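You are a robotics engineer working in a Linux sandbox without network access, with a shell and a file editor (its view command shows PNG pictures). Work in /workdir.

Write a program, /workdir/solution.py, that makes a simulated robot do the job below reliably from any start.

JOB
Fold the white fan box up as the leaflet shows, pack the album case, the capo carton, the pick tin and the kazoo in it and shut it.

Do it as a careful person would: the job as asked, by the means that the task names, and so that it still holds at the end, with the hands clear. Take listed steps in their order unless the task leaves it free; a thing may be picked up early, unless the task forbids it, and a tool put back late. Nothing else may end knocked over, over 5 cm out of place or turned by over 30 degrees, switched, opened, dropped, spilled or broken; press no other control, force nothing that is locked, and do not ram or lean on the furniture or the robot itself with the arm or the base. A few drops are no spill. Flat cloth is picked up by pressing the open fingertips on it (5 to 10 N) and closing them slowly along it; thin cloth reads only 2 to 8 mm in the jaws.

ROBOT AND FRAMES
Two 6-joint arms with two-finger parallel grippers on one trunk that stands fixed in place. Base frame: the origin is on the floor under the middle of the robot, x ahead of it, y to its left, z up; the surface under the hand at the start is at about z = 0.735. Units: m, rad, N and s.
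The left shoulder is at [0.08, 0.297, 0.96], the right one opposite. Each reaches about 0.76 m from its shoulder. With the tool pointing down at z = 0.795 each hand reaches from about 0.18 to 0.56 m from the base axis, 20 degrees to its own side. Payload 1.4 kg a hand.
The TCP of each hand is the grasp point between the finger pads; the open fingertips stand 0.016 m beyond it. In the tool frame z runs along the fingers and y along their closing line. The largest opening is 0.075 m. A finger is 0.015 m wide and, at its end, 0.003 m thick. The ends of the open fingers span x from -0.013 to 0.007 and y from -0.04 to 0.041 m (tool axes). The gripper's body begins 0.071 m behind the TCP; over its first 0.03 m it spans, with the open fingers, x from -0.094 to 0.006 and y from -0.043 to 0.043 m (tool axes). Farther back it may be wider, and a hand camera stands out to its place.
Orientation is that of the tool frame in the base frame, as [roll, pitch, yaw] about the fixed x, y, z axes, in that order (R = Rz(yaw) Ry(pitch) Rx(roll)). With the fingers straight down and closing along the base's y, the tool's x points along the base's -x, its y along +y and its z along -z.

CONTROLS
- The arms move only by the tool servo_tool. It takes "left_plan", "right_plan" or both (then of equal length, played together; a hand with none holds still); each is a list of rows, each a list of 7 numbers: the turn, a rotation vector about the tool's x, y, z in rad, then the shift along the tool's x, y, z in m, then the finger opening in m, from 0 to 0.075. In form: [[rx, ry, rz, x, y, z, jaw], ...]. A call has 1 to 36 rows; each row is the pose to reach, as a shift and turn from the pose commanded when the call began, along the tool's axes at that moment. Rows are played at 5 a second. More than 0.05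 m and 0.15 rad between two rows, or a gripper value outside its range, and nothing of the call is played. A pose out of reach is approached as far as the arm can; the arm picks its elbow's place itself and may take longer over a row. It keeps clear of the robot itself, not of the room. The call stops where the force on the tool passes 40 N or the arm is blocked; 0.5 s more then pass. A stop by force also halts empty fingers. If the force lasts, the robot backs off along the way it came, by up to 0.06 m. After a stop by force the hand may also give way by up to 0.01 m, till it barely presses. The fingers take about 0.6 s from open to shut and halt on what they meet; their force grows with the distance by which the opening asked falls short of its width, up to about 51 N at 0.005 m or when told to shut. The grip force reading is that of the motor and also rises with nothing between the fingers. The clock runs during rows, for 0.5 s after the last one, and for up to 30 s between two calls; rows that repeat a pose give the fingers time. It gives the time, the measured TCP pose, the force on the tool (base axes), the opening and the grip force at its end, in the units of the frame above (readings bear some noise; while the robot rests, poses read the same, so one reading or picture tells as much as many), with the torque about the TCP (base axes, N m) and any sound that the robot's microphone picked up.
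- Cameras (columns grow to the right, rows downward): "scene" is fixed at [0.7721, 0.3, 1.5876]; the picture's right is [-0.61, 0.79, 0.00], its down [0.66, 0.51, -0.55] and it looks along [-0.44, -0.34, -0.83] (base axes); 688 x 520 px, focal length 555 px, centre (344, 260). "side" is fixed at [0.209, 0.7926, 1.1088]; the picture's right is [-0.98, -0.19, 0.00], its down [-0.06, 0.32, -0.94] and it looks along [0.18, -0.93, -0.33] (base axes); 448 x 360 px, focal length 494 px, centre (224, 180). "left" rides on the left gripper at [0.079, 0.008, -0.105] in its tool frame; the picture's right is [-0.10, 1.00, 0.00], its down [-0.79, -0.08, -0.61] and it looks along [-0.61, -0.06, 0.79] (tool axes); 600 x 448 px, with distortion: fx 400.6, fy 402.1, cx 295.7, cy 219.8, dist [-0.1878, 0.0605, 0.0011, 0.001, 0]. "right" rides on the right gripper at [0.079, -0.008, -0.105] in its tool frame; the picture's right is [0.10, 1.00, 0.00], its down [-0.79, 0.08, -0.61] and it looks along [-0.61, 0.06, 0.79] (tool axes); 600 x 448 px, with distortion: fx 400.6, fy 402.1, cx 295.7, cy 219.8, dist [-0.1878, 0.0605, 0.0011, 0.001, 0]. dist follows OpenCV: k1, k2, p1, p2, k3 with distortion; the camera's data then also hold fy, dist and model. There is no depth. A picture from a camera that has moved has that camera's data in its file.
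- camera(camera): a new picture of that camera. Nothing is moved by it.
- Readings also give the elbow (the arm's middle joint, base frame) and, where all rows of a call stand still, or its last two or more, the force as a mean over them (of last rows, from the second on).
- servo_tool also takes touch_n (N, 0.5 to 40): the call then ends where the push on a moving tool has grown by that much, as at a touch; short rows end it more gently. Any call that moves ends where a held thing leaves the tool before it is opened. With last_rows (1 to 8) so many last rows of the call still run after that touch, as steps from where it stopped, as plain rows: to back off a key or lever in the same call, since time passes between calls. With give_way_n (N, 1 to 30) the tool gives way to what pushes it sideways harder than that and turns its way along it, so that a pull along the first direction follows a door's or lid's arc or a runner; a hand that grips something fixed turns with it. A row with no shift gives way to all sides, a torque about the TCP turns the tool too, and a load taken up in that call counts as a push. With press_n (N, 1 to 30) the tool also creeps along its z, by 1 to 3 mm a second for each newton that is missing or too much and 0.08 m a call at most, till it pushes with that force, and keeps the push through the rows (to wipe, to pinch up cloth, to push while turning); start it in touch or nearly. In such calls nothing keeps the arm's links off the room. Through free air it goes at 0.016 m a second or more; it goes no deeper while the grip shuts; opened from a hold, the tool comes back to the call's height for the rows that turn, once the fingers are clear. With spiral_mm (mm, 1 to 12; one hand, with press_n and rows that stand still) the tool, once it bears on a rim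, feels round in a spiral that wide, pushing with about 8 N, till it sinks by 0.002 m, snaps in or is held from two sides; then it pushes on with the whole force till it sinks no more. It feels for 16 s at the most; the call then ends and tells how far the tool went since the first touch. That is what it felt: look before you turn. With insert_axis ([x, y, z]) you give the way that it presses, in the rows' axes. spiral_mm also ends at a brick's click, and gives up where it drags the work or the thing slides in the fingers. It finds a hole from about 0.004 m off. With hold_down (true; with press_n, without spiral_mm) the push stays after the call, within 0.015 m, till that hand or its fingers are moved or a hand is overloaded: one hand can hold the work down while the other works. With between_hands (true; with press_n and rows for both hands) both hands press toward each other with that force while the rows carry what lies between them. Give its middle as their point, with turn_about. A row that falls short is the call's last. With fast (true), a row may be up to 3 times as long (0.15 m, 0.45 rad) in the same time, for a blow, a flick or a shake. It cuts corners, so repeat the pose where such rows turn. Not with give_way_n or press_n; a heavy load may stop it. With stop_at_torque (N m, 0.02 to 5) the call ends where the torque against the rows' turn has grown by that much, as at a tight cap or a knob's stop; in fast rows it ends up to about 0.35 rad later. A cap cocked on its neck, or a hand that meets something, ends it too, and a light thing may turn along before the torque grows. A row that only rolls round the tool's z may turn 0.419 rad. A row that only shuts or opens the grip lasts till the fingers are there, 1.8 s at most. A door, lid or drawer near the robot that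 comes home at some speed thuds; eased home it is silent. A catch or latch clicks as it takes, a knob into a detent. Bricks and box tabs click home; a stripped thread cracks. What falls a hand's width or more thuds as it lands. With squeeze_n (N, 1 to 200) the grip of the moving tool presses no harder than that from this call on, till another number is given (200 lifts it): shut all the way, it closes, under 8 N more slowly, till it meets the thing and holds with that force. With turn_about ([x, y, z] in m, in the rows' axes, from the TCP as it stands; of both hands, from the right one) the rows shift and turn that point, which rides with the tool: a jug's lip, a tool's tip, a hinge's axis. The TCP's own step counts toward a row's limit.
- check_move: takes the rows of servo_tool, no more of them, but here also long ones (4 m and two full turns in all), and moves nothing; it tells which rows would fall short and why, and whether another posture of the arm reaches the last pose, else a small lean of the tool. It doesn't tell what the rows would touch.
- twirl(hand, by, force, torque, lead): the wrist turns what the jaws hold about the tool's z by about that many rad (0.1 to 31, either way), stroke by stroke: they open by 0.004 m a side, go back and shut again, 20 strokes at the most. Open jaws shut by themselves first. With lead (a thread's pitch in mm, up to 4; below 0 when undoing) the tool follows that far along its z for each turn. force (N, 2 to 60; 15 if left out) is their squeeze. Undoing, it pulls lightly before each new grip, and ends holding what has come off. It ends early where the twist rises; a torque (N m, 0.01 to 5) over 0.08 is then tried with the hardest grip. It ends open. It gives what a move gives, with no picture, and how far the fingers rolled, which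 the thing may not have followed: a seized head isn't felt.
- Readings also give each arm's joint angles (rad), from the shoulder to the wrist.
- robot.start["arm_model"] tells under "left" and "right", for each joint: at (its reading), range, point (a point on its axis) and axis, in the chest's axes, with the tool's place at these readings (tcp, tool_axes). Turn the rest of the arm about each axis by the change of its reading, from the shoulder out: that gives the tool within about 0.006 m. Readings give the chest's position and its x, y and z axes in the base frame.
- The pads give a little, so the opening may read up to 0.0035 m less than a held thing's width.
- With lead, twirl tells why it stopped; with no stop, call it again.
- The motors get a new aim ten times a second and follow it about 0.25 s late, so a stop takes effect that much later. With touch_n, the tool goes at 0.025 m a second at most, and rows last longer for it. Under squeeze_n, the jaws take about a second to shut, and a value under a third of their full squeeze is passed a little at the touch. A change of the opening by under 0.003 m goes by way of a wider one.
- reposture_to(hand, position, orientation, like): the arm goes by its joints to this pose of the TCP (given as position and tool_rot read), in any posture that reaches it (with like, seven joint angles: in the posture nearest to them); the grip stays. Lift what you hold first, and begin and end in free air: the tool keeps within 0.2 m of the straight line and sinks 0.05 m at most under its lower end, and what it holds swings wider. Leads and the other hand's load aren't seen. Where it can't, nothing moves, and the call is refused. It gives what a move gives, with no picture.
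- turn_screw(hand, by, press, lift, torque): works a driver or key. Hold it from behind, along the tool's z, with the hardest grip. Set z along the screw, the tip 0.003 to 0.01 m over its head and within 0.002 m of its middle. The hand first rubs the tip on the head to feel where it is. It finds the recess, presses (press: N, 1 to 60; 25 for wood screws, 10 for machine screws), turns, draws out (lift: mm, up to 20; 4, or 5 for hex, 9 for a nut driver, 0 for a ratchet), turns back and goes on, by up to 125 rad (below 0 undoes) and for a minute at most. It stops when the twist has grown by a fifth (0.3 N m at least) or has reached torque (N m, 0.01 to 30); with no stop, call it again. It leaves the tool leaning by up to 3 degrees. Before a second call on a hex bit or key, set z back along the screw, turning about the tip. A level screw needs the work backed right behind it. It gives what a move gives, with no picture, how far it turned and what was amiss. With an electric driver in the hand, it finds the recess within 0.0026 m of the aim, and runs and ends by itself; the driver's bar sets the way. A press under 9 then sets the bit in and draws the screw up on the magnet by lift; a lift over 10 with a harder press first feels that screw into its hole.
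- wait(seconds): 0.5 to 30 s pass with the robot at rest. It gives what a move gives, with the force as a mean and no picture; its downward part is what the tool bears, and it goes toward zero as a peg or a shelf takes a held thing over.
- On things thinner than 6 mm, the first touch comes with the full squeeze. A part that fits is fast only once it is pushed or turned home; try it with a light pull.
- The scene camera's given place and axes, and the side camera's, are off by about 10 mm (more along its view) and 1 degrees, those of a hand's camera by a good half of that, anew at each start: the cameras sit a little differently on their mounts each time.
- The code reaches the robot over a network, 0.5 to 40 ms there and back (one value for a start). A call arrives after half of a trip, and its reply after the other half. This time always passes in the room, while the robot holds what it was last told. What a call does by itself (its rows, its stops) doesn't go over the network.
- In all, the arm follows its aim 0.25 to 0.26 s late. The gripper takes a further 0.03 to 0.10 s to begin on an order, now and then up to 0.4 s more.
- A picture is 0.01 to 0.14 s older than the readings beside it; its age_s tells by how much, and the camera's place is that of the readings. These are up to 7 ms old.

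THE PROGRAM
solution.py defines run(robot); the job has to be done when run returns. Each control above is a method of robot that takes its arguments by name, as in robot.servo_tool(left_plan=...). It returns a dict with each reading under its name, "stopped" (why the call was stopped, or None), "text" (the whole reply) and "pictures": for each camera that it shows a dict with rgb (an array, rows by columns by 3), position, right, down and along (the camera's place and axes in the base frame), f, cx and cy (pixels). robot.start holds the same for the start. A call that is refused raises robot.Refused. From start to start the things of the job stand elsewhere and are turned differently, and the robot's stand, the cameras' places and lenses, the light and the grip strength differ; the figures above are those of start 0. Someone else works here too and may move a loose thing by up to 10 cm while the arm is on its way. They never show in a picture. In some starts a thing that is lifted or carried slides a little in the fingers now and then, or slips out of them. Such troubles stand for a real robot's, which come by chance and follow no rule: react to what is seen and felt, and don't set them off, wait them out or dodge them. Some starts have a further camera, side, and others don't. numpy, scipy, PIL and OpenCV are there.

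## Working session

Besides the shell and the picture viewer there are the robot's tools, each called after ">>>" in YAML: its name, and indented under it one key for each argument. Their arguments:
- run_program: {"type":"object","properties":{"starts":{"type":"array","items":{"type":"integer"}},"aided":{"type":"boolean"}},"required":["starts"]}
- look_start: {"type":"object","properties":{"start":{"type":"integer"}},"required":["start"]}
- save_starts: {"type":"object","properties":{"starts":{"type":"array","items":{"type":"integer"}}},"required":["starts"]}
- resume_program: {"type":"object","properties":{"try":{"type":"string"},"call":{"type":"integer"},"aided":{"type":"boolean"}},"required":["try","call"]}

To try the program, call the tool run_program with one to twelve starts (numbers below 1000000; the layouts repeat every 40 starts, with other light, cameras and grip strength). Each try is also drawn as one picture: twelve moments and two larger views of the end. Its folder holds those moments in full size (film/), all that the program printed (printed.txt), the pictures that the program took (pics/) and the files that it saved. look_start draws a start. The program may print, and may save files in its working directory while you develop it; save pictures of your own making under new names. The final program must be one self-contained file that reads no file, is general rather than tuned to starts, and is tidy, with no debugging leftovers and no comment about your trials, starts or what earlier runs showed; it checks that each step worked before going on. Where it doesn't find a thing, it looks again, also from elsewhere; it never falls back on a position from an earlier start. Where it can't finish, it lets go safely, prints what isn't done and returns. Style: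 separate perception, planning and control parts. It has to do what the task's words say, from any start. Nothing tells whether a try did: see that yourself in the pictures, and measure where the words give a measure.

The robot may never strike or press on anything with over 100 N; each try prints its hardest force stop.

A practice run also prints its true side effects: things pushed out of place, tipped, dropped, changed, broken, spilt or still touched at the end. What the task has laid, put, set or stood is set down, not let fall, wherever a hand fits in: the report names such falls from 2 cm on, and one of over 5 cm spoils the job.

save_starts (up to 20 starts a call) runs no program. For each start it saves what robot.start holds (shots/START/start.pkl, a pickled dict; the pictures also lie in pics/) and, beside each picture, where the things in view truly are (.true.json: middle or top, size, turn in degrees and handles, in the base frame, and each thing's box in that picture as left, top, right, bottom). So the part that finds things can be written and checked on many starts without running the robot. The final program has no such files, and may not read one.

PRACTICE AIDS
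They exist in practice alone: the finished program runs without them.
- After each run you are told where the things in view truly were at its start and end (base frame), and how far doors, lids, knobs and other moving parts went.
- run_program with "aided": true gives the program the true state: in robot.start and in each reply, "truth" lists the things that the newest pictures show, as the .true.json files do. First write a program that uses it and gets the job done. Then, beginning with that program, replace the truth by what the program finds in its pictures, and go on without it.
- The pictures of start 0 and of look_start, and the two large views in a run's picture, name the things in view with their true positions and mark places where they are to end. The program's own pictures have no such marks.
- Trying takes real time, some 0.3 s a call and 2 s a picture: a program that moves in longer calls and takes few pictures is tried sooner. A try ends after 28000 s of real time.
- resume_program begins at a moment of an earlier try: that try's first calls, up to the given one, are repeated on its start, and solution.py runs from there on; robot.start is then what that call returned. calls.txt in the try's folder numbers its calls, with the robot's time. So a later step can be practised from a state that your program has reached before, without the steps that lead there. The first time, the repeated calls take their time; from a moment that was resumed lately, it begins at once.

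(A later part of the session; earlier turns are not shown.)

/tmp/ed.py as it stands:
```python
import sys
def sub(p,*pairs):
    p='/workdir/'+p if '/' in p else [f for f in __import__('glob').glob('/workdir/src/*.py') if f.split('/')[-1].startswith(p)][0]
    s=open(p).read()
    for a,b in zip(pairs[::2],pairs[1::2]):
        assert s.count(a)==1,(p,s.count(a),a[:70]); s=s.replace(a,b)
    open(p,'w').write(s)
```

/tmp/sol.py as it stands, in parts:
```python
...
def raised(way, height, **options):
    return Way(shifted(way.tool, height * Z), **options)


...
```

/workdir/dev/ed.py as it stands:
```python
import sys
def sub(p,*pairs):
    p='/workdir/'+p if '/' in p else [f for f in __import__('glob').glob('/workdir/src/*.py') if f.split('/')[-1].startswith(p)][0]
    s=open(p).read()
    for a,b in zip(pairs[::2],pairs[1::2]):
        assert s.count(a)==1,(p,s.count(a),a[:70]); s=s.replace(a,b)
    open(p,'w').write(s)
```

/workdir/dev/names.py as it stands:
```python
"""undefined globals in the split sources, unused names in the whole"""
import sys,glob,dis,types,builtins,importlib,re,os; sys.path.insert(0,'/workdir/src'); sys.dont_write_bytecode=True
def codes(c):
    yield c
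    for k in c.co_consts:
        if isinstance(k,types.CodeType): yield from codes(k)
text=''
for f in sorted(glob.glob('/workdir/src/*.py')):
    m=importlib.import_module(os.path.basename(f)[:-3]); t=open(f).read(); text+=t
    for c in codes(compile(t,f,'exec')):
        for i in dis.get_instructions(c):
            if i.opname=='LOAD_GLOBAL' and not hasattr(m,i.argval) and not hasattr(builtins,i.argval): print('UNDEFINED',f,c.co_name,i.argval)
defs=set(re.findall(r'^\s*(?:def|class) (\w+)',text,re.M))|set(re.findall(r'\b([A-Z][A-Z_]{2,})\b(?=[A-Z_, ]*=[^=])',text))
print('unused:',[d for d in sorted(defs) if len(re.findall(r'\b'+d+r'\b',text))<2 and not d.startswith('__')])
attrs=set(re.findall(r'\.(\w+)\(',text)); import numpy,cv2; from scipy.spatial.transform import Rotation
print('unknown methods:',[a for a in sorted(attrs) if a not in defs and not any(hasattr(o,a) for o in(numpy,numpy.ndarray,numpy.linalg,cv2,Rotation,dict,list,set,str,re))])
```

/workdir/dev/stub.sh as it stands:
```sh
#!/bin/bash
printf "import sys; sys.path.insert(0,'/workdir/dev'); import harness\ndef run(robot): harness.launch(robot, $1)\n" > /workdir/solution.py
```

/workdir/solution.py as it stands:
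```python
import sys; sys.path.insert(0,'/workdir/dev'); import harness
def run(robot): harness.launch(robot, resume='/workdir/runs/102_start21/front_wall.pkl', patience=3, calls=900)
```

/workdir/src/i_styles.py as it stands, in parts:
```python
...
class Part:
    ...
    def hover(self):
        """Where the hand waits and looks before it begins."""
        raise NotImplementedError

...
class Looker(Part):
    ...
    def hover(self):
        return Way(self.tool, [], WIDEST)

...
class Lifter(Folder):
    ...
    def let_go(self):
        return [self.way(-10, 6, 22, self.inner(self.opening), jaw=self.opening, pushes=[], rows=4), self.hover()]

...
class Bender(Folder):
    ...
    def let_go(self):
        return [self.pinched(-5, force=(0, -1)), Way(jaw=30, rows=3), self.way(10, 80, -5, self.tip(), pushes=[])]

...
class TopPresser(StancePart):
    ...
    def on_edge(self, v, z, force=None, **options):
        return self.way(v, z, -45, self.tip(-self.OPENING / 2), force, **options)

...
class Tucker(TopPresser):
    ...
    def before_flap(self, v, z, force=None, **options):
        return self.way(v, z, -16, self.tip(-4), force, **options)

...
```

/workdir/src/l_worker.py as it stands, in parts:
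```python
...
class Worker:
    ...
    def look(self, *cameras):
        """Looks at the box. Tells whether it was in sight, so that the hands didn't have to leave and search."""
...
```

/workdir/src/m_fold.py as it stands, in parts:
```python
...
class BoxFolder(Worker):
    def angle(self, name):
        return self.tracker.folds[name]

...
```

```bash
cd /workdir && cat src/o_job.py src/n_pack.py; grep -n "^class " src/i_styles.py
```

```text
from m_fold import *
from n_pack import *
# ======================================================================================================================
# The job
# ======================================================================================================================


class Job(BoxFolder, Packer):
    def __init__(self, robot):
        super().__init__(robot)
        self.steps = []       # those that are left, each with its name, its skill and its number of tries

    def list_steps(self):
        place = self.tracker.belief["box"]
        walls = sorted(WALLS_UP, key=lambda name: -self.planner.rate(self.planner.stages[name], place))
        self.planner.stages = {name: self.planner.stages[name] for name in (*walls, *self.planner.stages)}
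        return ([(name, self.stand_panel_up, 16) for name in walls] + [(name, self.fold_ear, 5) for name in EARS]
                + [("front wall", self.raise_front_wall, 4), ("wall top", self.crease_wall_top, 4)]
                + [("inner wall", self.lock_front, 8), ("back wall", self.fold_back_wall, 4)]
                + [(name, self.stand_panel_up, 18) for name in (*WINGS, "flap")] + [("wings", self.check_wings, 6)]
                + [("tray", self.set_tray_down, 4)] + [(name, self.pack, 6) for name in GOODS]
                + [("contents", self.check_contents, 3), ("lid", self.shut_lid, 3)])

    def insist(self, name, skill, tries):
        """Repeats a skill until it tells that its step is done."""
        is_upset = False
        for _ in range(tries):
            try:
                if is_upset:
                    self.back_off()
                    self.look("scene", *HANDS)
                    is_upset = False
                if skill(name):
                    return
            except Interrupted:
                self.failed += self.busy
                is_upset = True
        raise Unfinished(f"the step with the {name} didn't succeed")

    def work(self):
        if not self.steps:
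            self.survey()
            self.steps = self.list_steps()
        while self.steps:
            self.insist(*self.steps[0])
            del self.steps[0]

    def clear_hands(self):
        """Lets go of everything and parks the hands."""
        self.back_off()
        with suppress(Interrupted):
            if self.planner.room:
                self.go_to({})


def run(robot):
    job = Job(robot)
    try:
        job.work()
        print("The box is folded, packed and shut.")
    except Unfinished as reason:
        print(f"Stopped, as {reason}. Not done: {', '.join(step[0] for step in job.steps) or 'all steps'}.")
    job.clear_hands()
from l_worker import *
# ======================================================================================================================
# Skills: packing
# ======================================================================================================================


class Packer(Worker):
    def __init__(self, robot):
        super().__init__(robot)
        self.goods = {}       # where each good was last seen
        self.handled = []     # the name of a good for each time that it was reached for
        self.released = {}    # where in the box each good was let go of
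        self.settled = {list(GOODS)[-1]}   # the goods that may stay wherever they lie in the box

    # ---- Looking

    def note_good(self, good, view, middle, span):
        sighting = sight_resting_good(self.tracker.belief, self.planner.room, view, good, middle, span)
        if sighting:
            self.goods[good.name] = sighting.frame
        return sighting

    def views_of_goods(self, is_box_first):
        """Pictures from one place after another, each with the middle and the span of the area that it shows."""
        board, box = self.planner.room.board[:3, 3], self.tracker.box[:3, 3]
        at_box = [("left", box), ("right", box)]
        at_board = [("left", board), ("left", (board + box) / 2)]
        around = [("right", box - 150 * Y), ("left", board + 130 * Y), ("left", board - 100 * X), ("left", board + 100 * X)]
        for hand, middle in (at_box + at_board if is_box_first else at_board + at_box) + around:
            spot = apply(inverse(self.tracker.box), middle)[:2]
            worth, parts = self.choose(looking_task(hand, -20 * SIDE[hand], -10, 0, spot, 170, OPEN_BOX))
            if worth > 0:
                self.hover(parts)
                yield self.rig.view(hand), middle, 220
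        yield from ((view, (board + box) / 2, 380) for view in self.search_views())

    def find_good(self, good):
        for view, middle, span in self.views_of_goods(good.name in self.handled):
            for other in GOODS.values():
                if other.name not in self.goods:
                    self.note_good(other, view, middle, span)
            if good.name in self.goods:
                return
        if good.name not in self.released:
            raise Unfinished(f"the {good.name} can't be found")
        # It was let go of in the box and lies nowhere else, so it's hidden in there.
        self.goods[good.name] = self.tracker.box @ self.released[good.name]

    def is_packed(self, good):
        """Whether a good was last seen in the box, and in its slot as long as that matters."""
        if good.name not in self.goods:
            return False
        frame = inverse(self.tracker.box) @ self.goods[good.name]
        points, wanted = apply(frame, good.corners), apply(good.place_in_box, good.corners)
        if good.name in self.settled or self.handled.count(good.name) > 1:
            return block_distance(points, *PACKING_SPACE).max() < 8
        miss = np.linalg.norm(points[:, None] - wanted, axis=-1).min(1).max()
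        return block_distance(points, *PACKING_SPACE).max() < 0 and miss < 22

    def aim_at_good(self, picker, view):
        """The picker for the good as the hand sees it now; None if the good isn't under the hand."""
        good, expected = picker.good, self.goods.pop(picker.good.name)
        sighting = self.note_good(good, view, expected[:3, 3], 130)
        if not sighting:
            return None
        seen = picker.over(inverse(self.tracker.box) @ sighting.frame)
        distance, angle = separation(picker.rest, seen.rest)
        return seen if distance < 15 and angle < 12 else None

    def neighbours(self, good, view):
        """Points on the rims of the goods that a view shows around a good, in the box frame."""
        middle, rims = self.goods[good.name][:3, 3], [np.empty((0, 3))]
        for other in GOODS.values():
            sighting = other != good and sight_resting_good(self.tracker.belief, self.planner.room, view, other, middle, 100)
            if sighting:
                rims.append(apply(inverse(self.tracker.box) @ sighting.frame, other.rim))
        return np.vstack(rims)

    # ---- Handling

    def holds_good(self, handler):
        return 10 < self.rig.width(handler.hand) < handler.good.size[0] + 9 and self.rig.grip_force(handler.hand) > 5

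    def is_down(self, handler):
        """Whether the fingertips have reached what the good lies on."""
        return self.felt(handler, handler.tip())[1] < handler.tip_height + 11

    def get_over(self, good):
        """Brings a hand close over a good. Returns its parts for taking and placing it; none if it's packed already."""
        for _ in range(5):
            if good.name not in self.goods:
                self.find_good(good)
                if self.is_packed(good):
                    return ()
            parts = self.planner.plan_handling(good, self.goods[good.name])
            if not parts:
                del self.goods[good.name]
                break
            self.hover(parts[:1])
            view = self.rig.view(parts[0].hand)
            picker = self.aim_at_good(parts[0], view)
            if self.is_packed(good):
                return ()
            if picker:
                picker = picker.beside(self.neighbours(good, view))
                self.do((picker, picker.approach()))
                closer = self.aim_at_good(picker, self.rig.view(picker.hand))
                if closer:
                    return closer, parts[1].following(closer)
                self.do((picker, [picker.hover()]))
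        raise Interrupted(f"no hand can get at the {good.name}")

    def take_good(self, picker):
        self.handled.append(picker.good.name)
        lag = self.lag(picker) * [1, 1, 0]
        for shift in (0, 3, -3):
            aimed = picker.moved(lag + shift * picker.rest[:3, 0])
            self.do((aimed, aimed.touch_down()))
            if self.is_down(picker):
                break
        else:
            raise Interrupted(f"a finger finds no room beside the {picker.good.name}")
        self.do((aimed, aimed.close()), squeeze=picker.SQUEEZE)
        if not self.await_grip(picker, picker.SQUEEZE / 2) or not self.holds_good(picker):
            raise Interrupted(f"the {picker.good.name} isn't between the fingers")
        self.released.pop(picker.good.name, None)

    def carry_good(self, handler, ways):
        self.looked = set()
        self.rig.move({handler.hand: ways}, self.tracker.box, holding=True)
        if not self.holds_good(handler):
            raise Interrupted(f"the {handler.good.name} has slipped out of the fingers")

    def set_down(self, placer, dodges=(0,)):
        aimed = placer
        for dodge in dodges:
            before, aimed = aimed, placer.moved(dodge * placer.rest[:3, 0])
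            self.carry_good(aimed, [before.at(36, stride=12), aimed.at(36, stride=12), Way(rows=1)])
            aimed = aimed.moved(self.lag(aimed) * [1, 1, 0])
            self.carry_good(aimed, aimed.touch_down())
            if self.is_down(aimed):
                break
        self.goods[placer.good.name] = self.tracker.box @ aimed.rest
        self.do((aimed, aimed.let_go(self.rig.width(placer.hand))))

    def bring_to_box(self, picker, placer):
        planned = self.tracker.box
        self.carry_good(placer, self.planner.way_over(picker, placer))
        self.tracker.unsettle(2, 0.7, 0.5)
        if not self.sees_box(placer.hand) and not self.sees_box("scene"):
            raise Interrupted("the box isn't in sight")
        if separation(planned, self.tracker.box)[0] > 10:
            self.carry_good(placer, [placer.at(HIGH_CARRY), Way(rows=2)])
        self.set_down(placer, placer.good.dodges)
        self.released[placer.good.name] = placer.rest

    def put_back(self, picker, origin):
        """Sets a good that can't be brought to its slot down where it was taken from."""
        picker = picker.over(inverse(self.tracker.box) @ origin)
        here = inverse(self.tracker.box) @ self.rig.measured(picker.hand)
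        self.carry_good(picker, [Way(shifted(here, max(0, HIGH_CARRY + 20 - here[2, 3]) * Z), [], 0), picker.at(HIGH_CARRY)])
        self.set_down(picker)

    def pack(self, name):
        good, names = GOODS[name], list(GOODS)
        self.make_room(name, [self.planner.stages[other][0] for other in names[names.index(name):]])
        parts = self.get_over(good)
        if not parts:
            return True
        picker, placer = parts
        self.take_good(picker)
        origin = self.goods[name]
        try:
            self.bring_to_box(picker, placer)
        except Interrupted:
            if self.holds_good(picker):
                self.put_back(picker, origin)
            raise
        view, expected = self.rig.view(placer.hand), self.goods.pop(name)
        self.tracker.unsettle(3, 1, 0.5)
        self.tracker.correct([view])
        self.note_good(good, view, expected[:3, 3], 100)
        return self.is_packed(good)

    def check_contents(self, _):
        """Looks for all goods anew, and packs those that don't lie in the box."""
        self.goods.clear()
        self.settled = set(GOODS)
        for name, good in GOODS.items():
            if name not in self.goods:
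                self.find_good(good)
        strays = [name for name, good in GOODS.items() if not self.is_packed(good)]
        return all([self.pack(name) for name in strays])
10:class Part:
27:class Looker(Part):
42:class StancePart(Part):
51:class Folder(StancePart):
80:class Lifter(Folder):
144:class Bender(Folder):
167:class Overfolder(Folder):
217:class Presser(Part):
248:class Sweeper(Part):
315:class Pincher(StancePart):
343:class WallHolder(Pincher):
364:class FrontWorker(StancePart):
379:class Scooper(FrontWorker):
405:class Creaser(FrontWorker):
439:class Seater(FrontWorker):
464:class Roller(Seater):
502:class TopPresser(StancePart):
530:class Tilter(StancePart):
566:class Leveller(StancePart):
584:class LidPusher(StancePart):
620:class Tucker(TopPresser):
638:class Handler(StancePart):
```

```bash
cd /workdir && sed -n 1,50p src/i_styles.py; sed -n 500,714p src/i_styles.py; cat src/h_ways.py
```

```text
from d_goods import *
from h_ways import *
# ======================================================================================================================
# Planning: the parts that a hand can play. Their paths are in the box frame.
# ======================================================================================================================

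WALLS_UP = {"far wall": 77, "near wall": 77}


class Part:
    """One hand's share in a step, done in one style. The lower its cost, the better the style."""
    hand = ""
    cost = 0.0
    works = ()       # the panels that it moves
    footing = ()     # points that need the table under them
    at_goods = False  # whether it may go among the goods on their board

    def hover(self):
        """Where the hand waits and looks before it begins."""
        raise NotImplementedError

    def preview(self):
        """The ways that stand for its whole path."""
        raise NotImplementedError


class Looker(Part):
    """Points the hand's camera at a spot, from a height of the fingertips."""

    def __init__(self, hand, spot, axes, height, cost=0.0):
        self.hand, self.cost = hand, cost
        sight, camera = axes @ [-0.61, 0, 0.79], axes @ [79, 0, -121]
        self.tool = placed(axes, TIP_Z * Z, np.array([*spot, 0]) + sight * (height + camera[2]) / sight[2] - camera)

    def hover(self):
        return Way(self.tool, [], WIDEST)

    def preview(self):
        return [self.hover()]


class StancePart(Part):
    def __init__(self, stance, cost=0.0):
        self.stance, self.hand, self.cost = stance, stance.hand, cost
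        self.way, self.tip, self.push = stance.way, stance.tip, stance.push


PANEL_REACH = {"far wall": 53.5, "near wall": 53.5, "far wing": 44.9, "near wing": 44.9, "flap": 44.2}




class TopPresser(StancePart):
    """Presses on the top of the front wall. The slanted fingertips take its outer edge between them."""
    works = ("front wall",)
    OPENING = 11

    def on_edge(self, v, z, force=None, **options):
        return self.way(v, z, -45, self.tip(-self.OPENING / 2), force, **options)

    def hover(self):
        return self.on_edge(90, 115, (0, 0), jaw=self.OPENING)

    def press(self, force, pull=1.0):
        return [self.on_edge(75.5, 55, (-pull, -force), rows=int(force / 2.5)), Way(rows=2)]

    def rock(self, force):
        """Presses while it pushes in and pulls out by turns, which frees tabs that rub in their slots."""
        return [way for pull in (4, -2, 4, 0) for way in (self.on_edge(75.5, 55, (-pull, -force), rows=3), Way(rows=2))]

    def take(self, force):
        return [self.on_edge(76, 70, stride=15), Way(rows=2), self.on_edge(76, 55, (0, -2), rows=3)] + self.press(force)

    def let_go(self):
        return [self.on_edge(76, 55, (0, 0), rows=5), self.hover()]

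    def preview(self):
        return [self.hover(), self.press(20)[0]]


class Tilter(StancePart):
    """Pushes the tray up about the back crease, which folds the back wall while the lid stays on the table."""
    works = ("base",)
    TILT = -45

    def __init__(self, stance, cost, start):
        super().__init__(stance, cost)
        self.start = start      # the tray's angle when the lid lies on the table

    def at(self, angle, gap=0.0, push=6.0, **options):
        lever = polar(164.5 + gap, angle) + polar(30, angle + 90)
        heading = angle_of(*lever)
        force = polar(-push, heading) + polar(1.45 * min(1, angle / 10) * (push > 0), heading + 90)
        return self.way(*(lever + [-END_CREASE, 1.5]), self.TILT, self.tip(-4), force, **options)

    def hover(self):
        return raised(self.at(self.start, 22 + self.start / 2, 0), 65 - self.start, jaw=SHUT, pushes=[])

    def touch(self, angle):
        return [self.at(angle, 22, 0, stride=20), Way(rows=6), self.at(angle, 3, 0, rows=2), self.at(angle, rows=4)]

    def tilt(self, angle):
        return [self.at(step, rows=2) for step in (5, 10, 16, 23, 30, 38, 46, 54, 62, 70, 78, 86) if step > angle + 3]

    @staticmethod
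    def angle_at(tip):
        return angle_of(*(tip + [END_CREASE, -1.5])) - angle_of(164.5, 30)

    def let_go(self, angle):
        return [self.at(step, push=3, rows=2) for step in (78, 70, 62, 54, 47) if step < angle] + [
            self.at(47, 5, 0, rows=2), self.at(47, 45, 0)]

    def preview(self):
        return [self.hover(), self.at(self.start, 22, 0), self.at(40), self.at(86), self.let_go(86)[-1]]


class Leveller(StancePart):
    """Pushes the tilted tray down by the top of its front wall."""
    works = ("base",)

    def at(self, angle, height, **options):
        return self.way(*(polar(160, angle) + polar(height, angle + 90) + [-END_CREASE, 1.5]), -25, self.tip(), **options)

    def hover(self, angle=34):
        return self.at(angle, 90, jaw=SHUT, pushes=[])

    def push_down(self, angle):
        return [self.hover(angle), Way(rows=2), self.at(angle, 55, stride=10),
                *(self.at(a, 55, rows=2) for a in np.linspace(angle, 0, 8)[1:]), self.at(0, 115)]

    def preview(self):
        return [self.hover(), self.at(20, 55), self.at(0, 55)]


class LidPusher(StancePart):
    """Pushes the lid from behind, up and over the tray."""
    works = ("back wall",)
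    RADIUS = 70

    def behind(self, wall, gap=0.0, **options):
        """Behind the lid's outer edge, for a back wall at this angle."""
        return self.way(-END_CREASE - 206 * cos(wall) + 14 - gap, 206 * sin(wall) - 25, 45, self.tip(4), **options)

    def on_lid(self, lid, radius, wall=90, tilt=45, force=None, **options):
        along, onward = polar(1, 180 - wall - lid), polar(1, 90 - wall - lid)
        point = polar(53.7, 180 - wall) + [-END_CREASE, 1.5] + radius * along - 1.5 * onward
        if np.ndim(force) == 0:
            force = (force or 220 / radius) * (onward - min(0.6, cos(lid) / sin(max(lid, 1))) * along)
        return self.way(*point, tilt, self.tip(4), force, **options)

    def hover(self, wall=34):
        return raised(self.behind(wall, 45), 50, jaw=SHUT, pushes=[])

    def raise_lid(self, wall):
        return ([self.behind(angle, stride=15) for angle in np.arange(wall, 62, 7)]
                + [self.on_lid(0, 120, angle, force=1, stride=15) for angle in (70, 80, 90)]
                + [self.on_lid(*stage, stride=12) for stage in ((5, 112), (12, 102), (20, 92), (27, 84), (35, 76))]
                + [self.lower(45)])

    def lower(self, lid, force=None):
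        return self.on_lid(lid, self.RADIUS, tilt=40, force=force, rows=4)

    def press_shut(self):
        return [self.on_lid(90, self.RADIUS, tilt=35, force=14, rows=8)]

    def preview(self):
        return [self.hover(), self.behind(34, 35), self.on_lid(0, 120), self.lower(45), self.lower(55, (5, -5)),
                self.lower(79, (5.5, -12)), self.press_shut()[0]]


class Tucker(TopPresser):
    """Holds the tray down while the lid comes up, then tucks the flap in behind the front wall."""
    works = ("front wall", "back wall")

    def before_flap(self, v, z, force=None, **options):
        return self.way(v, z, -16, self.tip(-4), force, **options)

    def stand_back(self):
        return [self.on_edge(76, 55, (0, 0), rows=3), self.on_edge(92, 72), self.before_flap(108, 88, jaw=SHUT)]

    def withdraw(self):
        return [self.before_flap(80, 68, (0, 0), rows=4), self.before_flap(125, 90), self.before_flap(190, 130)]

    def preview(self):
        return [self.hover(), *self.press(12, 3)[:1] * 3, self.before_flap(67, 88, (-6, -1), jaw=SHUT),
                self.before_flap(66, 66, (-6, 0)), self.withdraw()[-1]]


class Handler(StancePart):
    """Takes a good across its width, or sets it down.

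    The fingertips reach down to what it lies on, so its underside stays level with them.
    """
    at_goods = True
    SQUEEZE = 20

    def __init__(self, good, stance, tilt, gap):
        super().__init__(stance, 0.3 * abs(stance.lean - 15) + 0.6 * abs(tilt))
        self.good, self.tilt, self.gap, self.opening = good, tilt, gap, good.size[0] + 2 * gap
        self.tip_height = good.size[0] / 2 * abs(sin(tilt))
        self.rest, self.offset = stance.frame, np.zeros(3)     # the good's frame, and the fingers' middle in it

    def over(self, frame):
        """The same for the good at another frame, or at that frame turned round."""
        twin, is_turned = copy.copy(self), frame[:3, 0] @ self.rest[:3, 0] < 0
        twin.rest = frame @ pose(turn(Z, 180 * is_turned))
        StancePart.__init__(twin, replace(self.stance, frame=twin.rest @ pose(position=self.offset)), self.cost)
        return twin

    def moved(self, shift):
        return self.over(shifted(self.rest, shift))

    def gripping(self, along, gaps):
        """The same at a place along the good, with a gap between each finger and it."""
        twin = copy.copy(self)
        twin.offset, twin.opening = np.array([(gaps[1] - gaps[0]) / 2, along, 0]), self.good.size[0] + sum(gaps)
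        return twin.over(self.rest)

    def beside(self, obstacles):
        """The same with the fingers where they have most room between the good and these points."""
        x, y, _ = within(self.rest, obstacles).T
        options = []
        for along in self.good.size[1] * np.array([0, -0.17, 0.17, -0.33, 0.33]):
            rooms = np.array([np.min(side * x[(np.abs(y - along) < 16) & (side * x > 0)], initial=99) for side in (-1, 1)])
            gaps = np.clip((rooms - self.good.size[0] / 2 - 3) / 2, 2, self.gap)
            options.append((min(*gaps, 10) - 0.1 * abs(along), along, gaps))
        return self.gripping(*max(options, key=lambda option: option[0])[1:])

    def following(self, picker):
        """The same for the good as a picker has taken it."""
        return self.gripping(picker.offset[1] * picker.stance.facing * self.stance.facing, (self.gap, self.gap))

    def at(self, height, force=None, **options):
        """With the lower fingertip at a height. Above the goods the hand comes and goes the way it's tilted."""
        x = -max(0, height - 25) * sin(self.tilt) / cos(self.tilt)
        return self.way(x, height + self.tip_height, self.tilt, self.tip(), force, **options)

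    def crowding(self):
        """How far the fingers, which thicken upward, push the side walls or the front wall aside in the box."""
        u, v, z = apply(self.at(0).tool, blade_points(self.opening)).T
        return max(0, np.maximum(np.abs(u) - SIDE_CREASE + 2, v - END_CREASE + 9)[z < 53].max())

    def in_view(self, height, **options):
        """At a height, and so far back that the camera sees the good."""
        way = self.at(height, **options)
        return replace(way, tool=shifted(way.tool, (height - 22) * (way.tool[:3, :3] @ [0.35, 0, -1]) * [1, 1, 0]))

    def hover(self):
        return self.in_view(100, jaw=self.opening, pushes=[])

    def approach(self):
        return [self.in_view(42, stride=15, jaw=self.opening), Way(rows=2)]

    def touch_down(self):
        return [self.at(25, (0, 0), stride=10), self.at(4, stride=8), self.at(0, (0, -1.2), rows=2), Way(rows=2)]

    def close(self):
        return [Way(jaw=0, rows=7)]

    def let_go(self, width):
        opening = max(width, self.good.size[0]) + 6
        return [Way(jaw=opening, rows=4), self.at(3, (0, 0), rows=2), self.at(30, stride=8), self.at(65), self.in_view(110)]

    def preview(self):
        return [self.hover(), self.at(65), self.at(25), self.at(0, (0, -1.2))]
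from c_box import *
from b_arm import *
# ======================================================================================================================
# Planning: paths of a hand
# ======================================================================================================================

DOWN = np.diag([-1.0, 1.0, -1.0])
SHUT = 2.0


@dataclass
class Way:
    """A point of a hand's path. What is left out stays as it was at the point before."""
    tool: np.ndarray = None
    pushes: list = None       # pairs of a force and the point of the tool that exerts it
    jaw: float = None
    rows: int = 0             # 0: as many as the stride needs
    stride: float = 30.0
    gliding: bool = False     # the opening changes row by row, not at once

    def wrench(self, tool):
        """Force and moment about the TCP."""
        return sum((np.r_[force, cross(tool[:3, :3] @ point, force)] for force, point in self.pushes), np.zeros(6))


def turned_wrench(frames, wrenches):
    axes = np.swapaxes(frames[..., :3, :3], -1, -2)
    return np.concatenate([wrenches[..., :3] @ axes, wrenches[..., 3:] @ axes], -1)


def path_rows(ways, tool, wrench, jaw):
    """The pose, wrench and opening of each row of a path that begins in the given state."""
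    rows = []
    for way in ways:
        next_tool = tool if way.tool is None else way.tool
        next_wrench = wrench if way.pushes is None else way.wrench(next_tool)
        next_jaw = jaw if way.jaw is None else way.jaw
        distance, angle = separation(tool, next_tool)
        count = way.rows or int(np.ceil(max(distance / way.stride, angle / 6, length((next_wrench - wrench)[:3]) / 4, 1)))
        for share in np.arange(1, count + 1) / count:
            rows.append((between(tool, next_tool, share), wrench + share * (next_wrench - wrench),
                         jaw + share * (next_jaw - jaw) if way.gliding else next_jaw))
        tool, wrench, jaw = next_tool, next_wrench, next_jaw
    return rows


def path_points(ways):
    """The poses, wrenches and openings at the points of a path, as arrays."""
    rows = path_rows([replace(way, rows=1) for way in ways], ways[0].tool, np.zeros(6), SHUT)
    return [np.array(values) for values in zip(*rows)]


def pointing(yaw=0.0, lean_x=0.0, lean_y=0.0):
    """Tool axes with the fingers down but leaning toward x and y. At yaw 0 the camera is on the side of -x."""
    return rotation(np.radians([lean_y, -lean_x, 0])) @ turn(Z, yaw) @ DOWN


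def placed(axes, contact, point):
    """The tool pose with these axes whose contact point lies at the point."""
    return pose(axes, np.asarray(point, float) - axes @ contact)


def raised(way, height, **options):
    return Way(shifted(way.tool, height * Z), **options)


@dataclass
class Stance:
    """A hand that works in the upright x-z plane of a frame, with its closing line in that plane.

    facing is the side, along the frame's y, to which the fingers widen; the camera is on the other one.
    lean points the fingers toward that side, out of the plane; a tilt points them toward x, within it.
    """
    hand: str
    frame: np.ndarray
    facing: int
    lean: float = 0.0

    def tip(self, offset=0.0):
        """The point of the fingertips that comes down first, this far from their middle toward x."""
        return np.array([np.interp(self.lean, [-3, 3], [-8, 6]), -self.facing * offset, TIP_Z])

    def way(self, x, z, tilt, contact, force=None, **options):
        axes = turn(Y, -tilt) @ turn(Z, 90 * self.facing) @ DOWN @ turn(Y, -self.lean)
        if force is not None:
            options["pushes"] = [self.push(*force, contact)]
        return Way(self.frame @ placed(axes, contact, (x, 0, z)), **options)

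    def push(self, x, z, contact):
        return self.frame[:3, :3] @ [x, 0, z], contact

    def locate(self, tool, contact):
        """x and z of a point of the tool."""
        return apply(inverse(self.frame) @ tool, contact)[::2]


def crease_frame(name, along, folds):
    """The frame on a panel's crease, with x into the unfolded panel, in the box frame. along is its u or v."""
    panel = PANELS[name]
    origin = np.where(np.equal(panel.outward, 0), along, panel.crease)
    parent = panel_frames(np.eye(4), folds).get(panel.parent, np.eye(4))
    return parent @ pose(turn(Z, angle_of(*panel.outward)), (*origin, 0))


def lengthwise(hand, u, lean):
    """A stance whose x is the box's v, with the camera toward the near side."""
    return Stance(hand, pose(turn(Z, 90), (u, 0, 0)), -1, lean)


def polar(radius, degrees):
    return radius * np.array([cos(degrees), sin(degrees)])
```

```bash
cd /workdir && python dev/lc.py 103_start21 478 505; grep -n "lid" runs/103_start21/trace.txt | tail -20
```

```text
478 shut_lid:312 t1185  L tip[-2. 82. 47.] aim[ 6. 81. 52.] F[ 1.  3. 23.] w12.5 g7 R tip[   8. -275.   90.] aim[  11. -276.   92.] F[0. 0. 0.] w2.0 g0 | [410. -16. -10.] e [ 4. -2.  0.] WT=90 IW=90 
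479 shut_lid:314 t1192  L tip[ 0. 79. 48.] aim[ 6. 81. 52.] F[-1.  4. 14.] w12.5 g8 R tip[  7. -40.  99.] aim[ 11. -37. 105.] F[-2. -2.  2.] w2.3 g1 | [410. -16. -10.] e [ 4. -2.  0.] BW=90 L=44 
480 shut_lid:316 t1193  L tip[ 6. 93. 71.] aim[  6. 112.  89.] F[-1. -0.  1.] w2.6 g0 R tip[  8. -39. 100.] aim[ 11. -37. 105.] F[-1. -1.  1.] w2.0 g0 | [411. -15.  -9.] e [ 3. -3. -1.]  stopped in row 6 (left hand): the held thing left the tool; the commanded pose is now the measured one
481 shut_lid:316 t1195  L tip[ -0. 113.  81.] aim[  6. 112.  89.] F[-2.  0.  0.] w2.6 g0 R tip[  7. -41.  98.] aim[ 11. -37. 105.] F[-1. -2.  3.] w2.3 g1 | [411. -15.  -9.] e [ 3. -3. -1.] fbe=90 
482 shut_lid:317 t1196  R tip[  7. -34.  88.] aim[ 11. -29.  96.] F[-0. -2.  2.] w2.0 g0 | [411. -15.  -9.] e [ 3. -3. -1.] L=56 
483 shut_lid:321 t1198  L tip[-3. 87. 81.] aim[ 6. 88. 89.] F[-3.  2. -0.] w2.6 g0 | [411. -15.  -9.] e [ 3. -3. -1.] F=72 
484 shut_lid:321 t1199  L tip[-5. 73. 77.] aim[ 6. 80. 89.] F[-2.  5. -1.] w2.3 g0 | [411. -14.  -9.] e [ 3. -4. -1.] F=93 
485 shut_lid:321 t1200  L tip[-5. 65. 77.] aim[ 6. 72. 89.] F[-1.  4. -2.] w2.3 g0 R tip[  7. -31.  89.] aim[ 11. -29.  96.] F[-1. -6.  7.] w2.0 g0 | [411. -12.  -8.] e [ 3. -6. -2.] F=105 
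486 shut_lid:321 t1202  L tip[-5. 61. 70.] aim[ 6. 71. 81.] F[-0.  3. -1.] w2.3 g0 R tip[  8. -27.  87.] aim[ 11. -25.  89.] F[-1. -5.  8.] w2.0 g0 | [413.  -8.  -8.] e [  1. -10.  -2.] F=116 
487 shut_lid:321 t1203  L tip[-5. 65. 62.] aim[ 6. 71. 73.] F[-0.  5. -1.] w2.0 g0 R tip[  8. -25.  84.] aim[ 11. -22.  83.] F[-1. -8. 12.] w2.0 g0 | [413.  -8.  -8.] e [  1. -10.  -2.] F=114 L=60 
488 shut_lid:321 t1204  L tip[-6. 73. 51.] aim[ 6. 71. 69.] F[ 2.  6. -2.] w2.0 g0 R tip[  8. -23.  78.] aim[ 11. -19.  76.] F[-4. -9. 17.] w1.7 g0 | [413.  -8.  -8.] e [  1. -10.  -2.] F=107 L=66 
489 shut_lid:321 t1206  L tip[-6. 74. 51.] aim[ 6. 71. 69.] F[ 1.  8. -0.] w1.3 g0 R tip[  8. -23.  77.] aim[ 11. -17.  69.] F[ -4. -14.  23.] w1.7 g0 | [413.  -8.  -7.] e [  1. -10.  -3.]  
490 insist:30 t1214  L tip[-20.  91. 132.] aim[-20.  87. 137.] F[-0. -0. -1.] w25.7 g0 R tip[  5. -15.  57.] aim[ 11. -17.  69.] F[2. 1. 7.] w1.7 g0 | [410.   7.  -1.] e [  4. -25.  -9.] nbe=90 fw=91 nw=90 BW=88 L=94 
491 insist:30 t1218  R tip[-11. -44. 134.] aim[ -9. -44. 136.] F[-1. -0. -1.] w27.1 g0 | [410.   7.  -1.] e [  4. -25.  -9.] F=85 
495 shut_lid:308 t1221  L tip[-15.  76. 132.] aim[-15.  72. 136.] F[-1.  0. -0.] w25.7 g0 R tip[-13. -60. 134.] aim[-11. -60. 135.] F[ 1.  0. -0.] w27.1 g0 | [410.   7.  -1.] e [ 5. -8. -5.]  
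496 shut_lid:308 t1224  R tip[  11. -287.  136.] aim[  11. -287.  138.] F[-2.  1.  0.] w2.0 g0 | [410.   7.  -1.] e [ 5. -8. -5.]  
497 shut_lid:308 t1225  | [410.   7.  -1.] e [ 5. -8. -5.]  
498 shut_lid:308 t1227  L tip[  5.  95. 111.] aim[  6.  95. 112.] F[-1. -0.  2.] w10.9 g0 | [410.   7.  -1.] e [ 5. -8. -5.]  
501 shut_lid:312 t1231  L tip[ 3. 79. 54.] aim[ 6. 80. 52.] F[-1.  4. 24.] w9.6 g0 R tip[   9. -116.  177.] aim[  11. -115.  179.] F[-0. -1.  0.] w2.0 g0 | [410.   6.  -1.] e [ 4. -7. -5.] WT=94 IW=87 
502 shut_lid:314 t1237  L tip[ 6. 76. 57.] aim[ 6. 80. 52.] F[ 0.  4. 16.] w10.2 g0 R tip[  4. -43.  88.] aim[ 11. -37. 104.] F[-1. -1.  0.] w2.0 g0 | [410.   6.  -1.] e [ 4. -7. -5.]  
503 shut_lid:316 t1239  L tip[  6. 111.  88.] aim[  6. 112.  88.] F[-1. -0. -0.] w1.7 g0 R tip[  4. -43.  89.] aim[ 11. -37. 104.] F[-2. -0.  1.] w2.0 g0 | [410.   6.  -1.] e [ 4. -7. -5.]  
504 shut_lid:317 t1240  R tip[  4. -38.  78.] aim[ 11. -29.  95.] F[-1. -1.  0.] w2.0 g0 | [410.   6.  -1.] e [ 4. -7. -5.]  
505 shut_lid:321 t1242  L tip[ 5. 81. 87.] aim[ 6. 88. 88.] F[-3. -1.  1.] w1.7 g0 R tip[  5. -35.  79.] aim[ 11. -29.  95.] F[-0. -1. -0.] w2.0 g0 | [410.   6.  -1.] e [ 4. -7. -5.]  
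84:lid @466 t1157
87:  [480] ['shut_lid:316'] stopped in row 6 (left hand): the held thing left the tool; the commanded pose is now the measured one
95:EXC Unfinished("the step with the lid didn't succeed") ['step:75', 'insist:38']
```

```bash
cd /workdir && PYTHONPATH=dev:$PYTHONPATH python - <<'E'
from ed import sub
sub('i_', '''        return [self.on_edge(76, 55, (0, 0), rows=3), self.on_edge(92, 72), self.before_flap(108, 88, jaw=SHUT)]''',
 '''        return [self.let_go()[0], self.on_edge(92, 72), self.before_flap(108, 88, jaw=SHUT)]''',
 '''        return [self.on_edge(76, 55, (0, 0), rows=5), self.hover()]''',
 '''        return [self.on_edge(76, 55, (0, 0), rows=5, jaw=self.OPENING + 8), raised(self.hover(), 0)]''')
sub('m_', '''    def shut_lid(self, stage):
        self.make_room''', '''    def is_shut(self):
        return self.angle("lid") > 85 and self.angle("back wall") > 80

    def shut_lid(self, stage):
        if self.is_shut():
            return True
        self.make_room''',
 '''        self.look("scene", pusher.hand)
        return self.angle("lid") > 85''', '''        self.look("scene", pusher.hand)
        return self.is_shut()''')
E
python dev/names.py; dev/stub.sh "patience=3, calls=900"; cat solution.py; cat dev/build.py; grep -n "look\|LOST\|lid" runs/103_start21/trace.txt | tail -12; sed -n 84,100p runs/103_start21/trace.txt
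```

```text
unused: ['run']
unknown methods: ['camera', 'default_rng', 'group', 'product', 'reposture_to', 'servo_tool', 'standard_normal']
import sys; sys.path.insert(0,'/workdir/dev'); import harness
def run(robot): harness.launch(robot, patience=3, calls=900)
import glob,re,sys
out=[]
for f in sorted(glob.glob('/workdir/src/*.py')):
    t=re.sub(r'^from [a-z]_\w+ import \*\n','',open(f).read(),flags=re.M); out.append(t.strip('\n'))
open(sys.argv[1] if len(sys.argv)>1 else '/workdir/solution.py','w').write('\n\n\n'.join(out)+'\n')
66: [437] l LOST box [374 -21 -11] e[ 8.2 -1.4  5.7] 
70: [445] l LOST box [374 -21 -11] e[ 8.2 -1.4  5.7] 
84:lid @466 t1157
87:  [480] ['shut_lid:316'] stopped in row 6 (left hand): the held thing left the tool; the commanded pose is now the measured one
95:EXC Unfinished("the step with the lid didn't succeed") ['step:75', 'insist:38']
lid @466 t1157
  carry to [420. -20. -10.]
   Tucker-l(f-1 l18) LidPusher-r(f-1 l20)
  [480] ['shut_lid:316'] stopped in row 6 (left hand): the held thing left the tool; the commanded pose is now the measured one
  interrupted: the left hand has slipped
 [494] sc+l+r box [415  -1  -6] e[ 4.8 -8.2 -5.2] WT=82/90 IW=97/89 BW=87/88 L=93/94 F=87/85 fbe=85/90 fw=90/91 nbe=83/90
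   Tucker-l(f-1 l10) LidPusher-r(f-1 l10)
  interrupted: the left hand has slipped
 [512] sc+l+r box [416   5  -2] e[ 5.6 -0.9 -0.5] WT=82/94 IW=97/87
   Tucker-l(f-1 l26) LidPusher-r(f-1 l30)
  interrupted: the right hand has slipped
EXC Unfinished("the step with the lid didn't succeed") ['step:75', 'insist:38']
end @ 518
```

```bash
cd /workdir && PYTHONPATH=dev:$PYTHONPATH python - <<'E'
from ed import sub
sub('i_', 'raised(self.hover(), 0)]', 'replace(self.hover(), jaw=None)]')
E
python dev/names.py
```

```text
unused: ['run']
unknown methods: ['camera', 'default_rng', 'group', 'product', 'reposture_to', 'servo_tool', 'standard_normal']
```

>>> run_program:
  starts: [12,15,16,18,35,22,23,24,29,31,32,33]
  aided: true

```text
start 12: the program ran to its end; ended at 1111 s after 469 calls; force stops 1, the hardest at 40 N; side effects: none; picture: runs/104_start12/film.png
truly, at the start (base frame, m): white fan box middle [0.397, -0.303, 0.736], turned 154.0 degrees; album case middle [0.405, 0.09, 0.754], turned -93.0 degrees; white fan box inside top [0.397, -0.305, 0.738], turned 154.0 degrees; capo carton middle [0.481, 0.087, 0.755], turned -90.0 degrees; pick tin middle [0.327, 0.093, 0.753], turned -97.0 degrees; kazoo middle [0.551, 0.085, 0.756], turned -96.0 degrees; white fan box right side middle [0.291, -0.251, 0.736], turned to 0.0 degrees (shut 90.0, open 0.0); white fan box right front ear middle [0.339, -0.155, 0.736], turned to -0.0 degrees (shut 90.0, open 0.0); white fan box front wall middle [0.445, -0.206, 0.736], turned to -0.0 degrees (shut 90.0, open 0.0); white fan box right back ear middle [0.244, -0.348, 0.736], turned to 0.0 degrees (shut 90.0, open 0.0); white fan box wall top middle [0.458, -0.179, 0.736], turned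 to -0.0 degrees (shut 90.0, open 0.0); white fan box inner wall middle [0.471, -0.153, 0.736], turned to -0.0 degrees (shut 90.0, open 0.0); white fan box back wall middle [0.35, -0.401, 0.736], turned to -0.0 degrees (shut 90.0, open 0.0); white fan box left side middle [0.504, -0.355, 0.736], turned to -0.0 degrees (shut 90.0, open 0.0); white fan box left front ear middle [0.551, -0.259, 0.736], turned to -0.0 degrees (shut 90.0, open 0.0); white fan box right lid wing middle [0.207, -0.449, 0.736], turned to 0.0 degrees (shut 90.0, open 0.0)
truly, at the end (base frame, m): white fan box middle [0.367, -0.166, 0.736], turned 178.0 degrees; album case middle [0.32, -0.204, 0.748], turned -90.0 degrees; white fan box inside top [0.367, -0.168, 0.738], turned 178.0 degrees; capo carton middle [0.343, -0.136, 0.749], turned -3.0 degrees; pick tin middle [0.378, -0.208, 0.747], turned -89.0 degrees; kazoo middle [0.425, -0.178, 0.75], turned -94.0 degrees; white fan box lid flap middle [0.36, -0.424, 0.861], turned to 67.0 degrees (shut 90.0, open 0.0); white fan box right lid wing middle [0.276, -0.35, 0.821], turned to 91.7 degrees (shut 90.0, open 0.0); white fan box lid middle [0.362, -0.36, 0.802], turned to -1.1 degrees (shut 90.0, open 0.0); white fan box left lid wing middle [0.448, -0.355, 0.821], turned to 92.9 degrees (shut 90.0, open 0.0); white fan box right back ear middle [0.302, -0.246, 0.764], turned to 83.5 degrees (shut 90.0, open 0.0); white fan box back wall middle [0.364, -0.271, 0.75], turned to 30.9 degrees (shut 90.0, open 0.0); white fan box left back ear middle [0.427, -0.248, 0.764], turned to 85.8 degrees (shut 90.0, open 0.0); white fan box right side middle [0.275, -0.164, 0.763], turned to 88.9 degrees (shut 90.0, open 0.0); white fan box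 left side middle [0.459, -0.169, 0.763], turned to 88.9 degrees (shut 90.0, open 0.0); white fan box wall top middle [0.369, -0.088, 0.79], turned to 84.1 degrees (shut 90.0, open 0.0)
truly, parts that move: white fan box right side turns from 90 (shut) to 0 (open) degrees: 0 at the start, 0 to 128.7 on the way, 88.9 at the end; white fan box right front ear turns from 90 (shut) to 0 (open) degrees: -0 at the start, -0 to 141.1 on the way, 89.6 at the end; white fan box front wall turns from 90 (shut) to 0 (open) degrees: -0 at the start, -0.3 to 90.5 on the way, 89.5 at the end; white fan box right back ear turns from 90 (shut) to 0 (open) degrees: 0 at the start, -0.5 to 147.5 on the way, 83.5 at the end; white fan box wall top turns from 90 (shut) to 0 (open) degrees: -0 at the start, -0.2 to 108.7 on the way, 84.1 at the end; white fan box inner wall turns from 90 (shut) to 0 (open) degrees: -0 at the start, -0 to 104.6 on the way, 95.1 at the end; white fan box back wall turns from 90 (shut) to 0 (open) degrees: -0 at the start, -0.3 to 83.3 on the way, 30.9 at the end; white fan box left side turns from 90 (shut) to 0 (open) degrees: -0 at the start, -0 to 131.4 on the way, 88.9 at the end

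start 15: the program ran to its end; ended at 1070 s after 431 calls; force stops 0; side effects: none; picture: runs/104_start15/film.png
truly, at the start (base frame, m): white fan box middle [0.286, -0.248, 0.736], turned -178.0 degrees; album case middle [0.307, 0.141, 0.754], turned -90.0 degrees; white fan box inside top [0.286, -0.25, 0.738], turned -178.0 degrees; capo carton middle [0.383, 0.142, 0.755], turned -87.0 degrees; pick tin middle [0.229, 0.139, 0.753], turned -93.0 degrees; kazoo middle [0.453, 0.143, 0.756], turned -93.0 degrees; white fan box front wall middle [0.282, -0.14, 0.736], turned to -0.0 degrees (shut 90.0, open 0.0); white fan box wall top middle [0.281, -0.11, 0.736], turned to -0.0 degrees (shut 90.0, open 0.0); white fan box inner wall middle [0.28, -0.081, 0.736], turned to -0.0 degrees (shut 90.0, open 0.0); white fan box left front ear middle [0.4, -0.137, 0.736], turned to -0.0 degrees (shut 90.0, open 0.0); goods board middle [0.341, 0.141, 0.739], turned -89.0 degrees; white fan box right front ear middle [0.164, -0.145, 0.736], turned to -0.0 degrees (shut 90.0, open 0.0); white fan box left side middle [0.404, -0.244, 0.736], turned to 0.0 degrees (shut 90.0, open 0.0); white fan box right side middle [0.168, -0.252, 0.736], turned to 0.0 degrees (shut 90.0, open 0.0); white fan box back wall middle [0.29, -0.356, 0.736], turned to -0.0 degrees (shut 90.0, open 0.0); white fan box left back ear middle [0.408, -0.352, 0.736], turned to 0.0 degrees (shut 90.0, open 0.0)
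truly, at the end (base frame, m): white fan box middle [0.399, -0.113, 0.736], turned 178.0 degrees; album case middle [0.346, -0.147, 0.748], turned -93.0 degrees; white fan box inside top [0.399, -0.114, 0.738], turned 178.0 degrees; capo carton middle [0.374, -0.08, 0.749], turned -1.0 degrees; pick tin middle [0.412, -0.153, 0.747], turned -90.0 degrees; kazoo middle [0.457, -0.118, 0.75], turned -91.0 degrees; white fan box right back ear middle [0.334, -0.189, 0.763], turned to 89.5 degrees (shut 90.0, open 0.0); white fan box back wall middle [0.397, -0.195, 0.763], turned to 87.6 degrees (shut 90.0, open 0.0); goods board middle [0.341, 0.141, 0.739], turned -89.0 degrees; white fan box left back ear middle [0.459, -0.193, 0.763], turned to 89.5 degrees (shut 90.0, open 0.0); white fan box right lid wing middle [0.312, -0.114, 0.769], turned to 90.9 degrees (shut 90.0, open 0.0); white fan box lid middle [0.399, -0.12, 0.79], turned to 92.3 degrees (shut 90.0, open 0.0); white fan box right side middle [0.307, -0.11, 0.763], turned to 89.5 degrees (shut 90.0, open 0.0); white fan box left lid wing middle [0.486, -0.119, 0.769], turned to 89.7 degrees (shut 90.0, open 0.0); white fan box left side middle [0.491, -0.115, 0.763], turned to 89.5 degrees (shut 90.0, open 0.0); white fan box wall top middle [0.401, -0.034, 0.79], turned to 81.2 degrees (shut 90.0, open 0.0)
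truly, parts that move: white fan box front wall turns from 90 (shut) to 0 (open) degrees: -0 at the start, -1.2 to 90.5 on the way, 89.5 at the end; white fan box wall top turns from 90 (shut) to 0 (open) degrees: -0 at the start, -0.1 to 106.6 on the way, 81.2 at the end; white fan box inner wall turns from 90 (shut) to 0 (open) degrees: -0 at the start, -0.1 to 106.6 on the way, 97.9 at the end; white fan box left front ear turns from 90 (shut) to 0 (open) degrees: -0 at the start, -0 to 139.1 on the way, 89.6 at the end; white fan box right front ear turns from 90 (shut) to 0 (open) degrees: -0 at the start, -0 to 142.1 on the way, 89.6 at the end; white fan box left side turns from 90 (shut) to 0 (open) degrees: 0 at the start, 0 to 132.4 on the way, 89.5 at the end; white fan box right side turns from 90 (shut) to 0 (open) degrees: 0 at the start, 0 to 129.8 on the way, 89.5 at the end; white fan box back wall turns from 90 (shut) to 0 (open) degrees: -0 at the start, -0.4 to 90.5 on the way, 87.6 at the end

start 16: the program ran to its end; ended at 660 s after 271 calls; force stops 2, the hardest at 40 N; side effects: none; picture: runs/104_start16/film.png
truly, at the start (base frame, m): white fan box middle [0.382, -0.21, 0.736], turned -179.0 degrees; album case middle [0.355, 0.106, 0.754], turned -92.0 degrees; white fan box inside top [0.382, -0.212, 0.738], turned -179.0 degrees; capo carton middle [0.431, 0.106, 0.755], turned -89.0 degrees; pick tin middle [0.277, 0.107, 0.753], turned -95.0 degrees; kazoo middle [0.501, 0.105, 0.756], turned -94.0 degrees; white fan box right front ear middle [0.263, -0.104, 0.736], turned to -0.0 degrees (shut 90.0, open 0.0); white fan box front wall middle [0.381, -0.102, 0.736], turned to -0.0 degrees (shut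 90.0, open 0.0); white fan box wall top middle [0.38, -0.072, 0.736], turned to -0.0 degrees (shut 90.0, open 0.0); white fan box inner wall middle [0.38, -0.042, 0.736], turned to -0.0 degrees (shut 90.0, open 0.0); white fan box right side middle [0.264, -0.211, 0.736], turned to 0.0 degrees (shut 90.0, open 0.0); goods board middle [0.389, 0.106, 0.739], turned -90.0 degrees; white fan box left front ear middle [0.499, -0.101, 0.736], turned to -0.0 degrees (shut 90.0, open 0.0); white fan box left side middle [0.5, -0.208, 0.736], turned to 0.0 degrees (shut 90.0, open 0.0); white fan box right back ear middle [0.265, -0.319, 0.736], turned to 0.0 degrees (shut 90.0, open 0.0); white fan box back wall middle [0.383, -0.318, 0.736], turned to -0.0 degrees (shut 90.0, open 0.0)
truly, at the end (base frame, m): white fan box middle [0.401, -0.174, 0.737], turned -174.0 degrees; album case middle [0.355, 0.106, 0.754], turned -92.0 degrees; white fan box inside top [0.402, -0.176, 0.738], turned -174.0 degrees; capo carton middle [0.431, 0.106, 0.755], turned -89.0 degrees; pick tin middle [0.277, 0.107, 0.753], turned -95.0 degrees; kazoo middle [0.501, 0.105, 0.756], turned -94.0 degrees; white fan box right lid wing middle [0.317, -0.399, 0.737], turned to 1.3 degrees (shut 90.0, open 0.0); white fan box right back ear middle [0.341, -0.265, 0.769], turned to 78.2 degrees (shut 90.0, open 0.0); white fan box lid middle [0.423, -0.385, 0.736], turned to 0.0 degrees (shut 90.0, open 0.0); white fan box right side middle [0.304, -0.185, 0.762], turned to 76.9 degrees (shut 90.0, open 0.0); white fan box back wall middle [0.413, -0.282, 0.737], turned to -0.0 degrees (shut 90.0, open 0.0); white fan box lid flap middle [0.434, -0.482, 0.737], turned to 0.4 degrees (shut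 90.0, open 0.0); white fan box left back ear middle [0.478, -0.247, 0.768], turned to 87.0 degrees (shut 90.0, open 0.0); white fan box left lid wing middle [0.531, -0.377, 0.737], turned to 0.8 degrees (shut 90.0, open 0.0); white fan box right front ear middle [0.324, -0.099, 0.769], turned to 80.3 degrees (shut 90.0, open 0.0); white fan box inner wall middle [0.392, -0.082, 0.794], turned to 80.4 degrees (shut 90.0, open 0.0)
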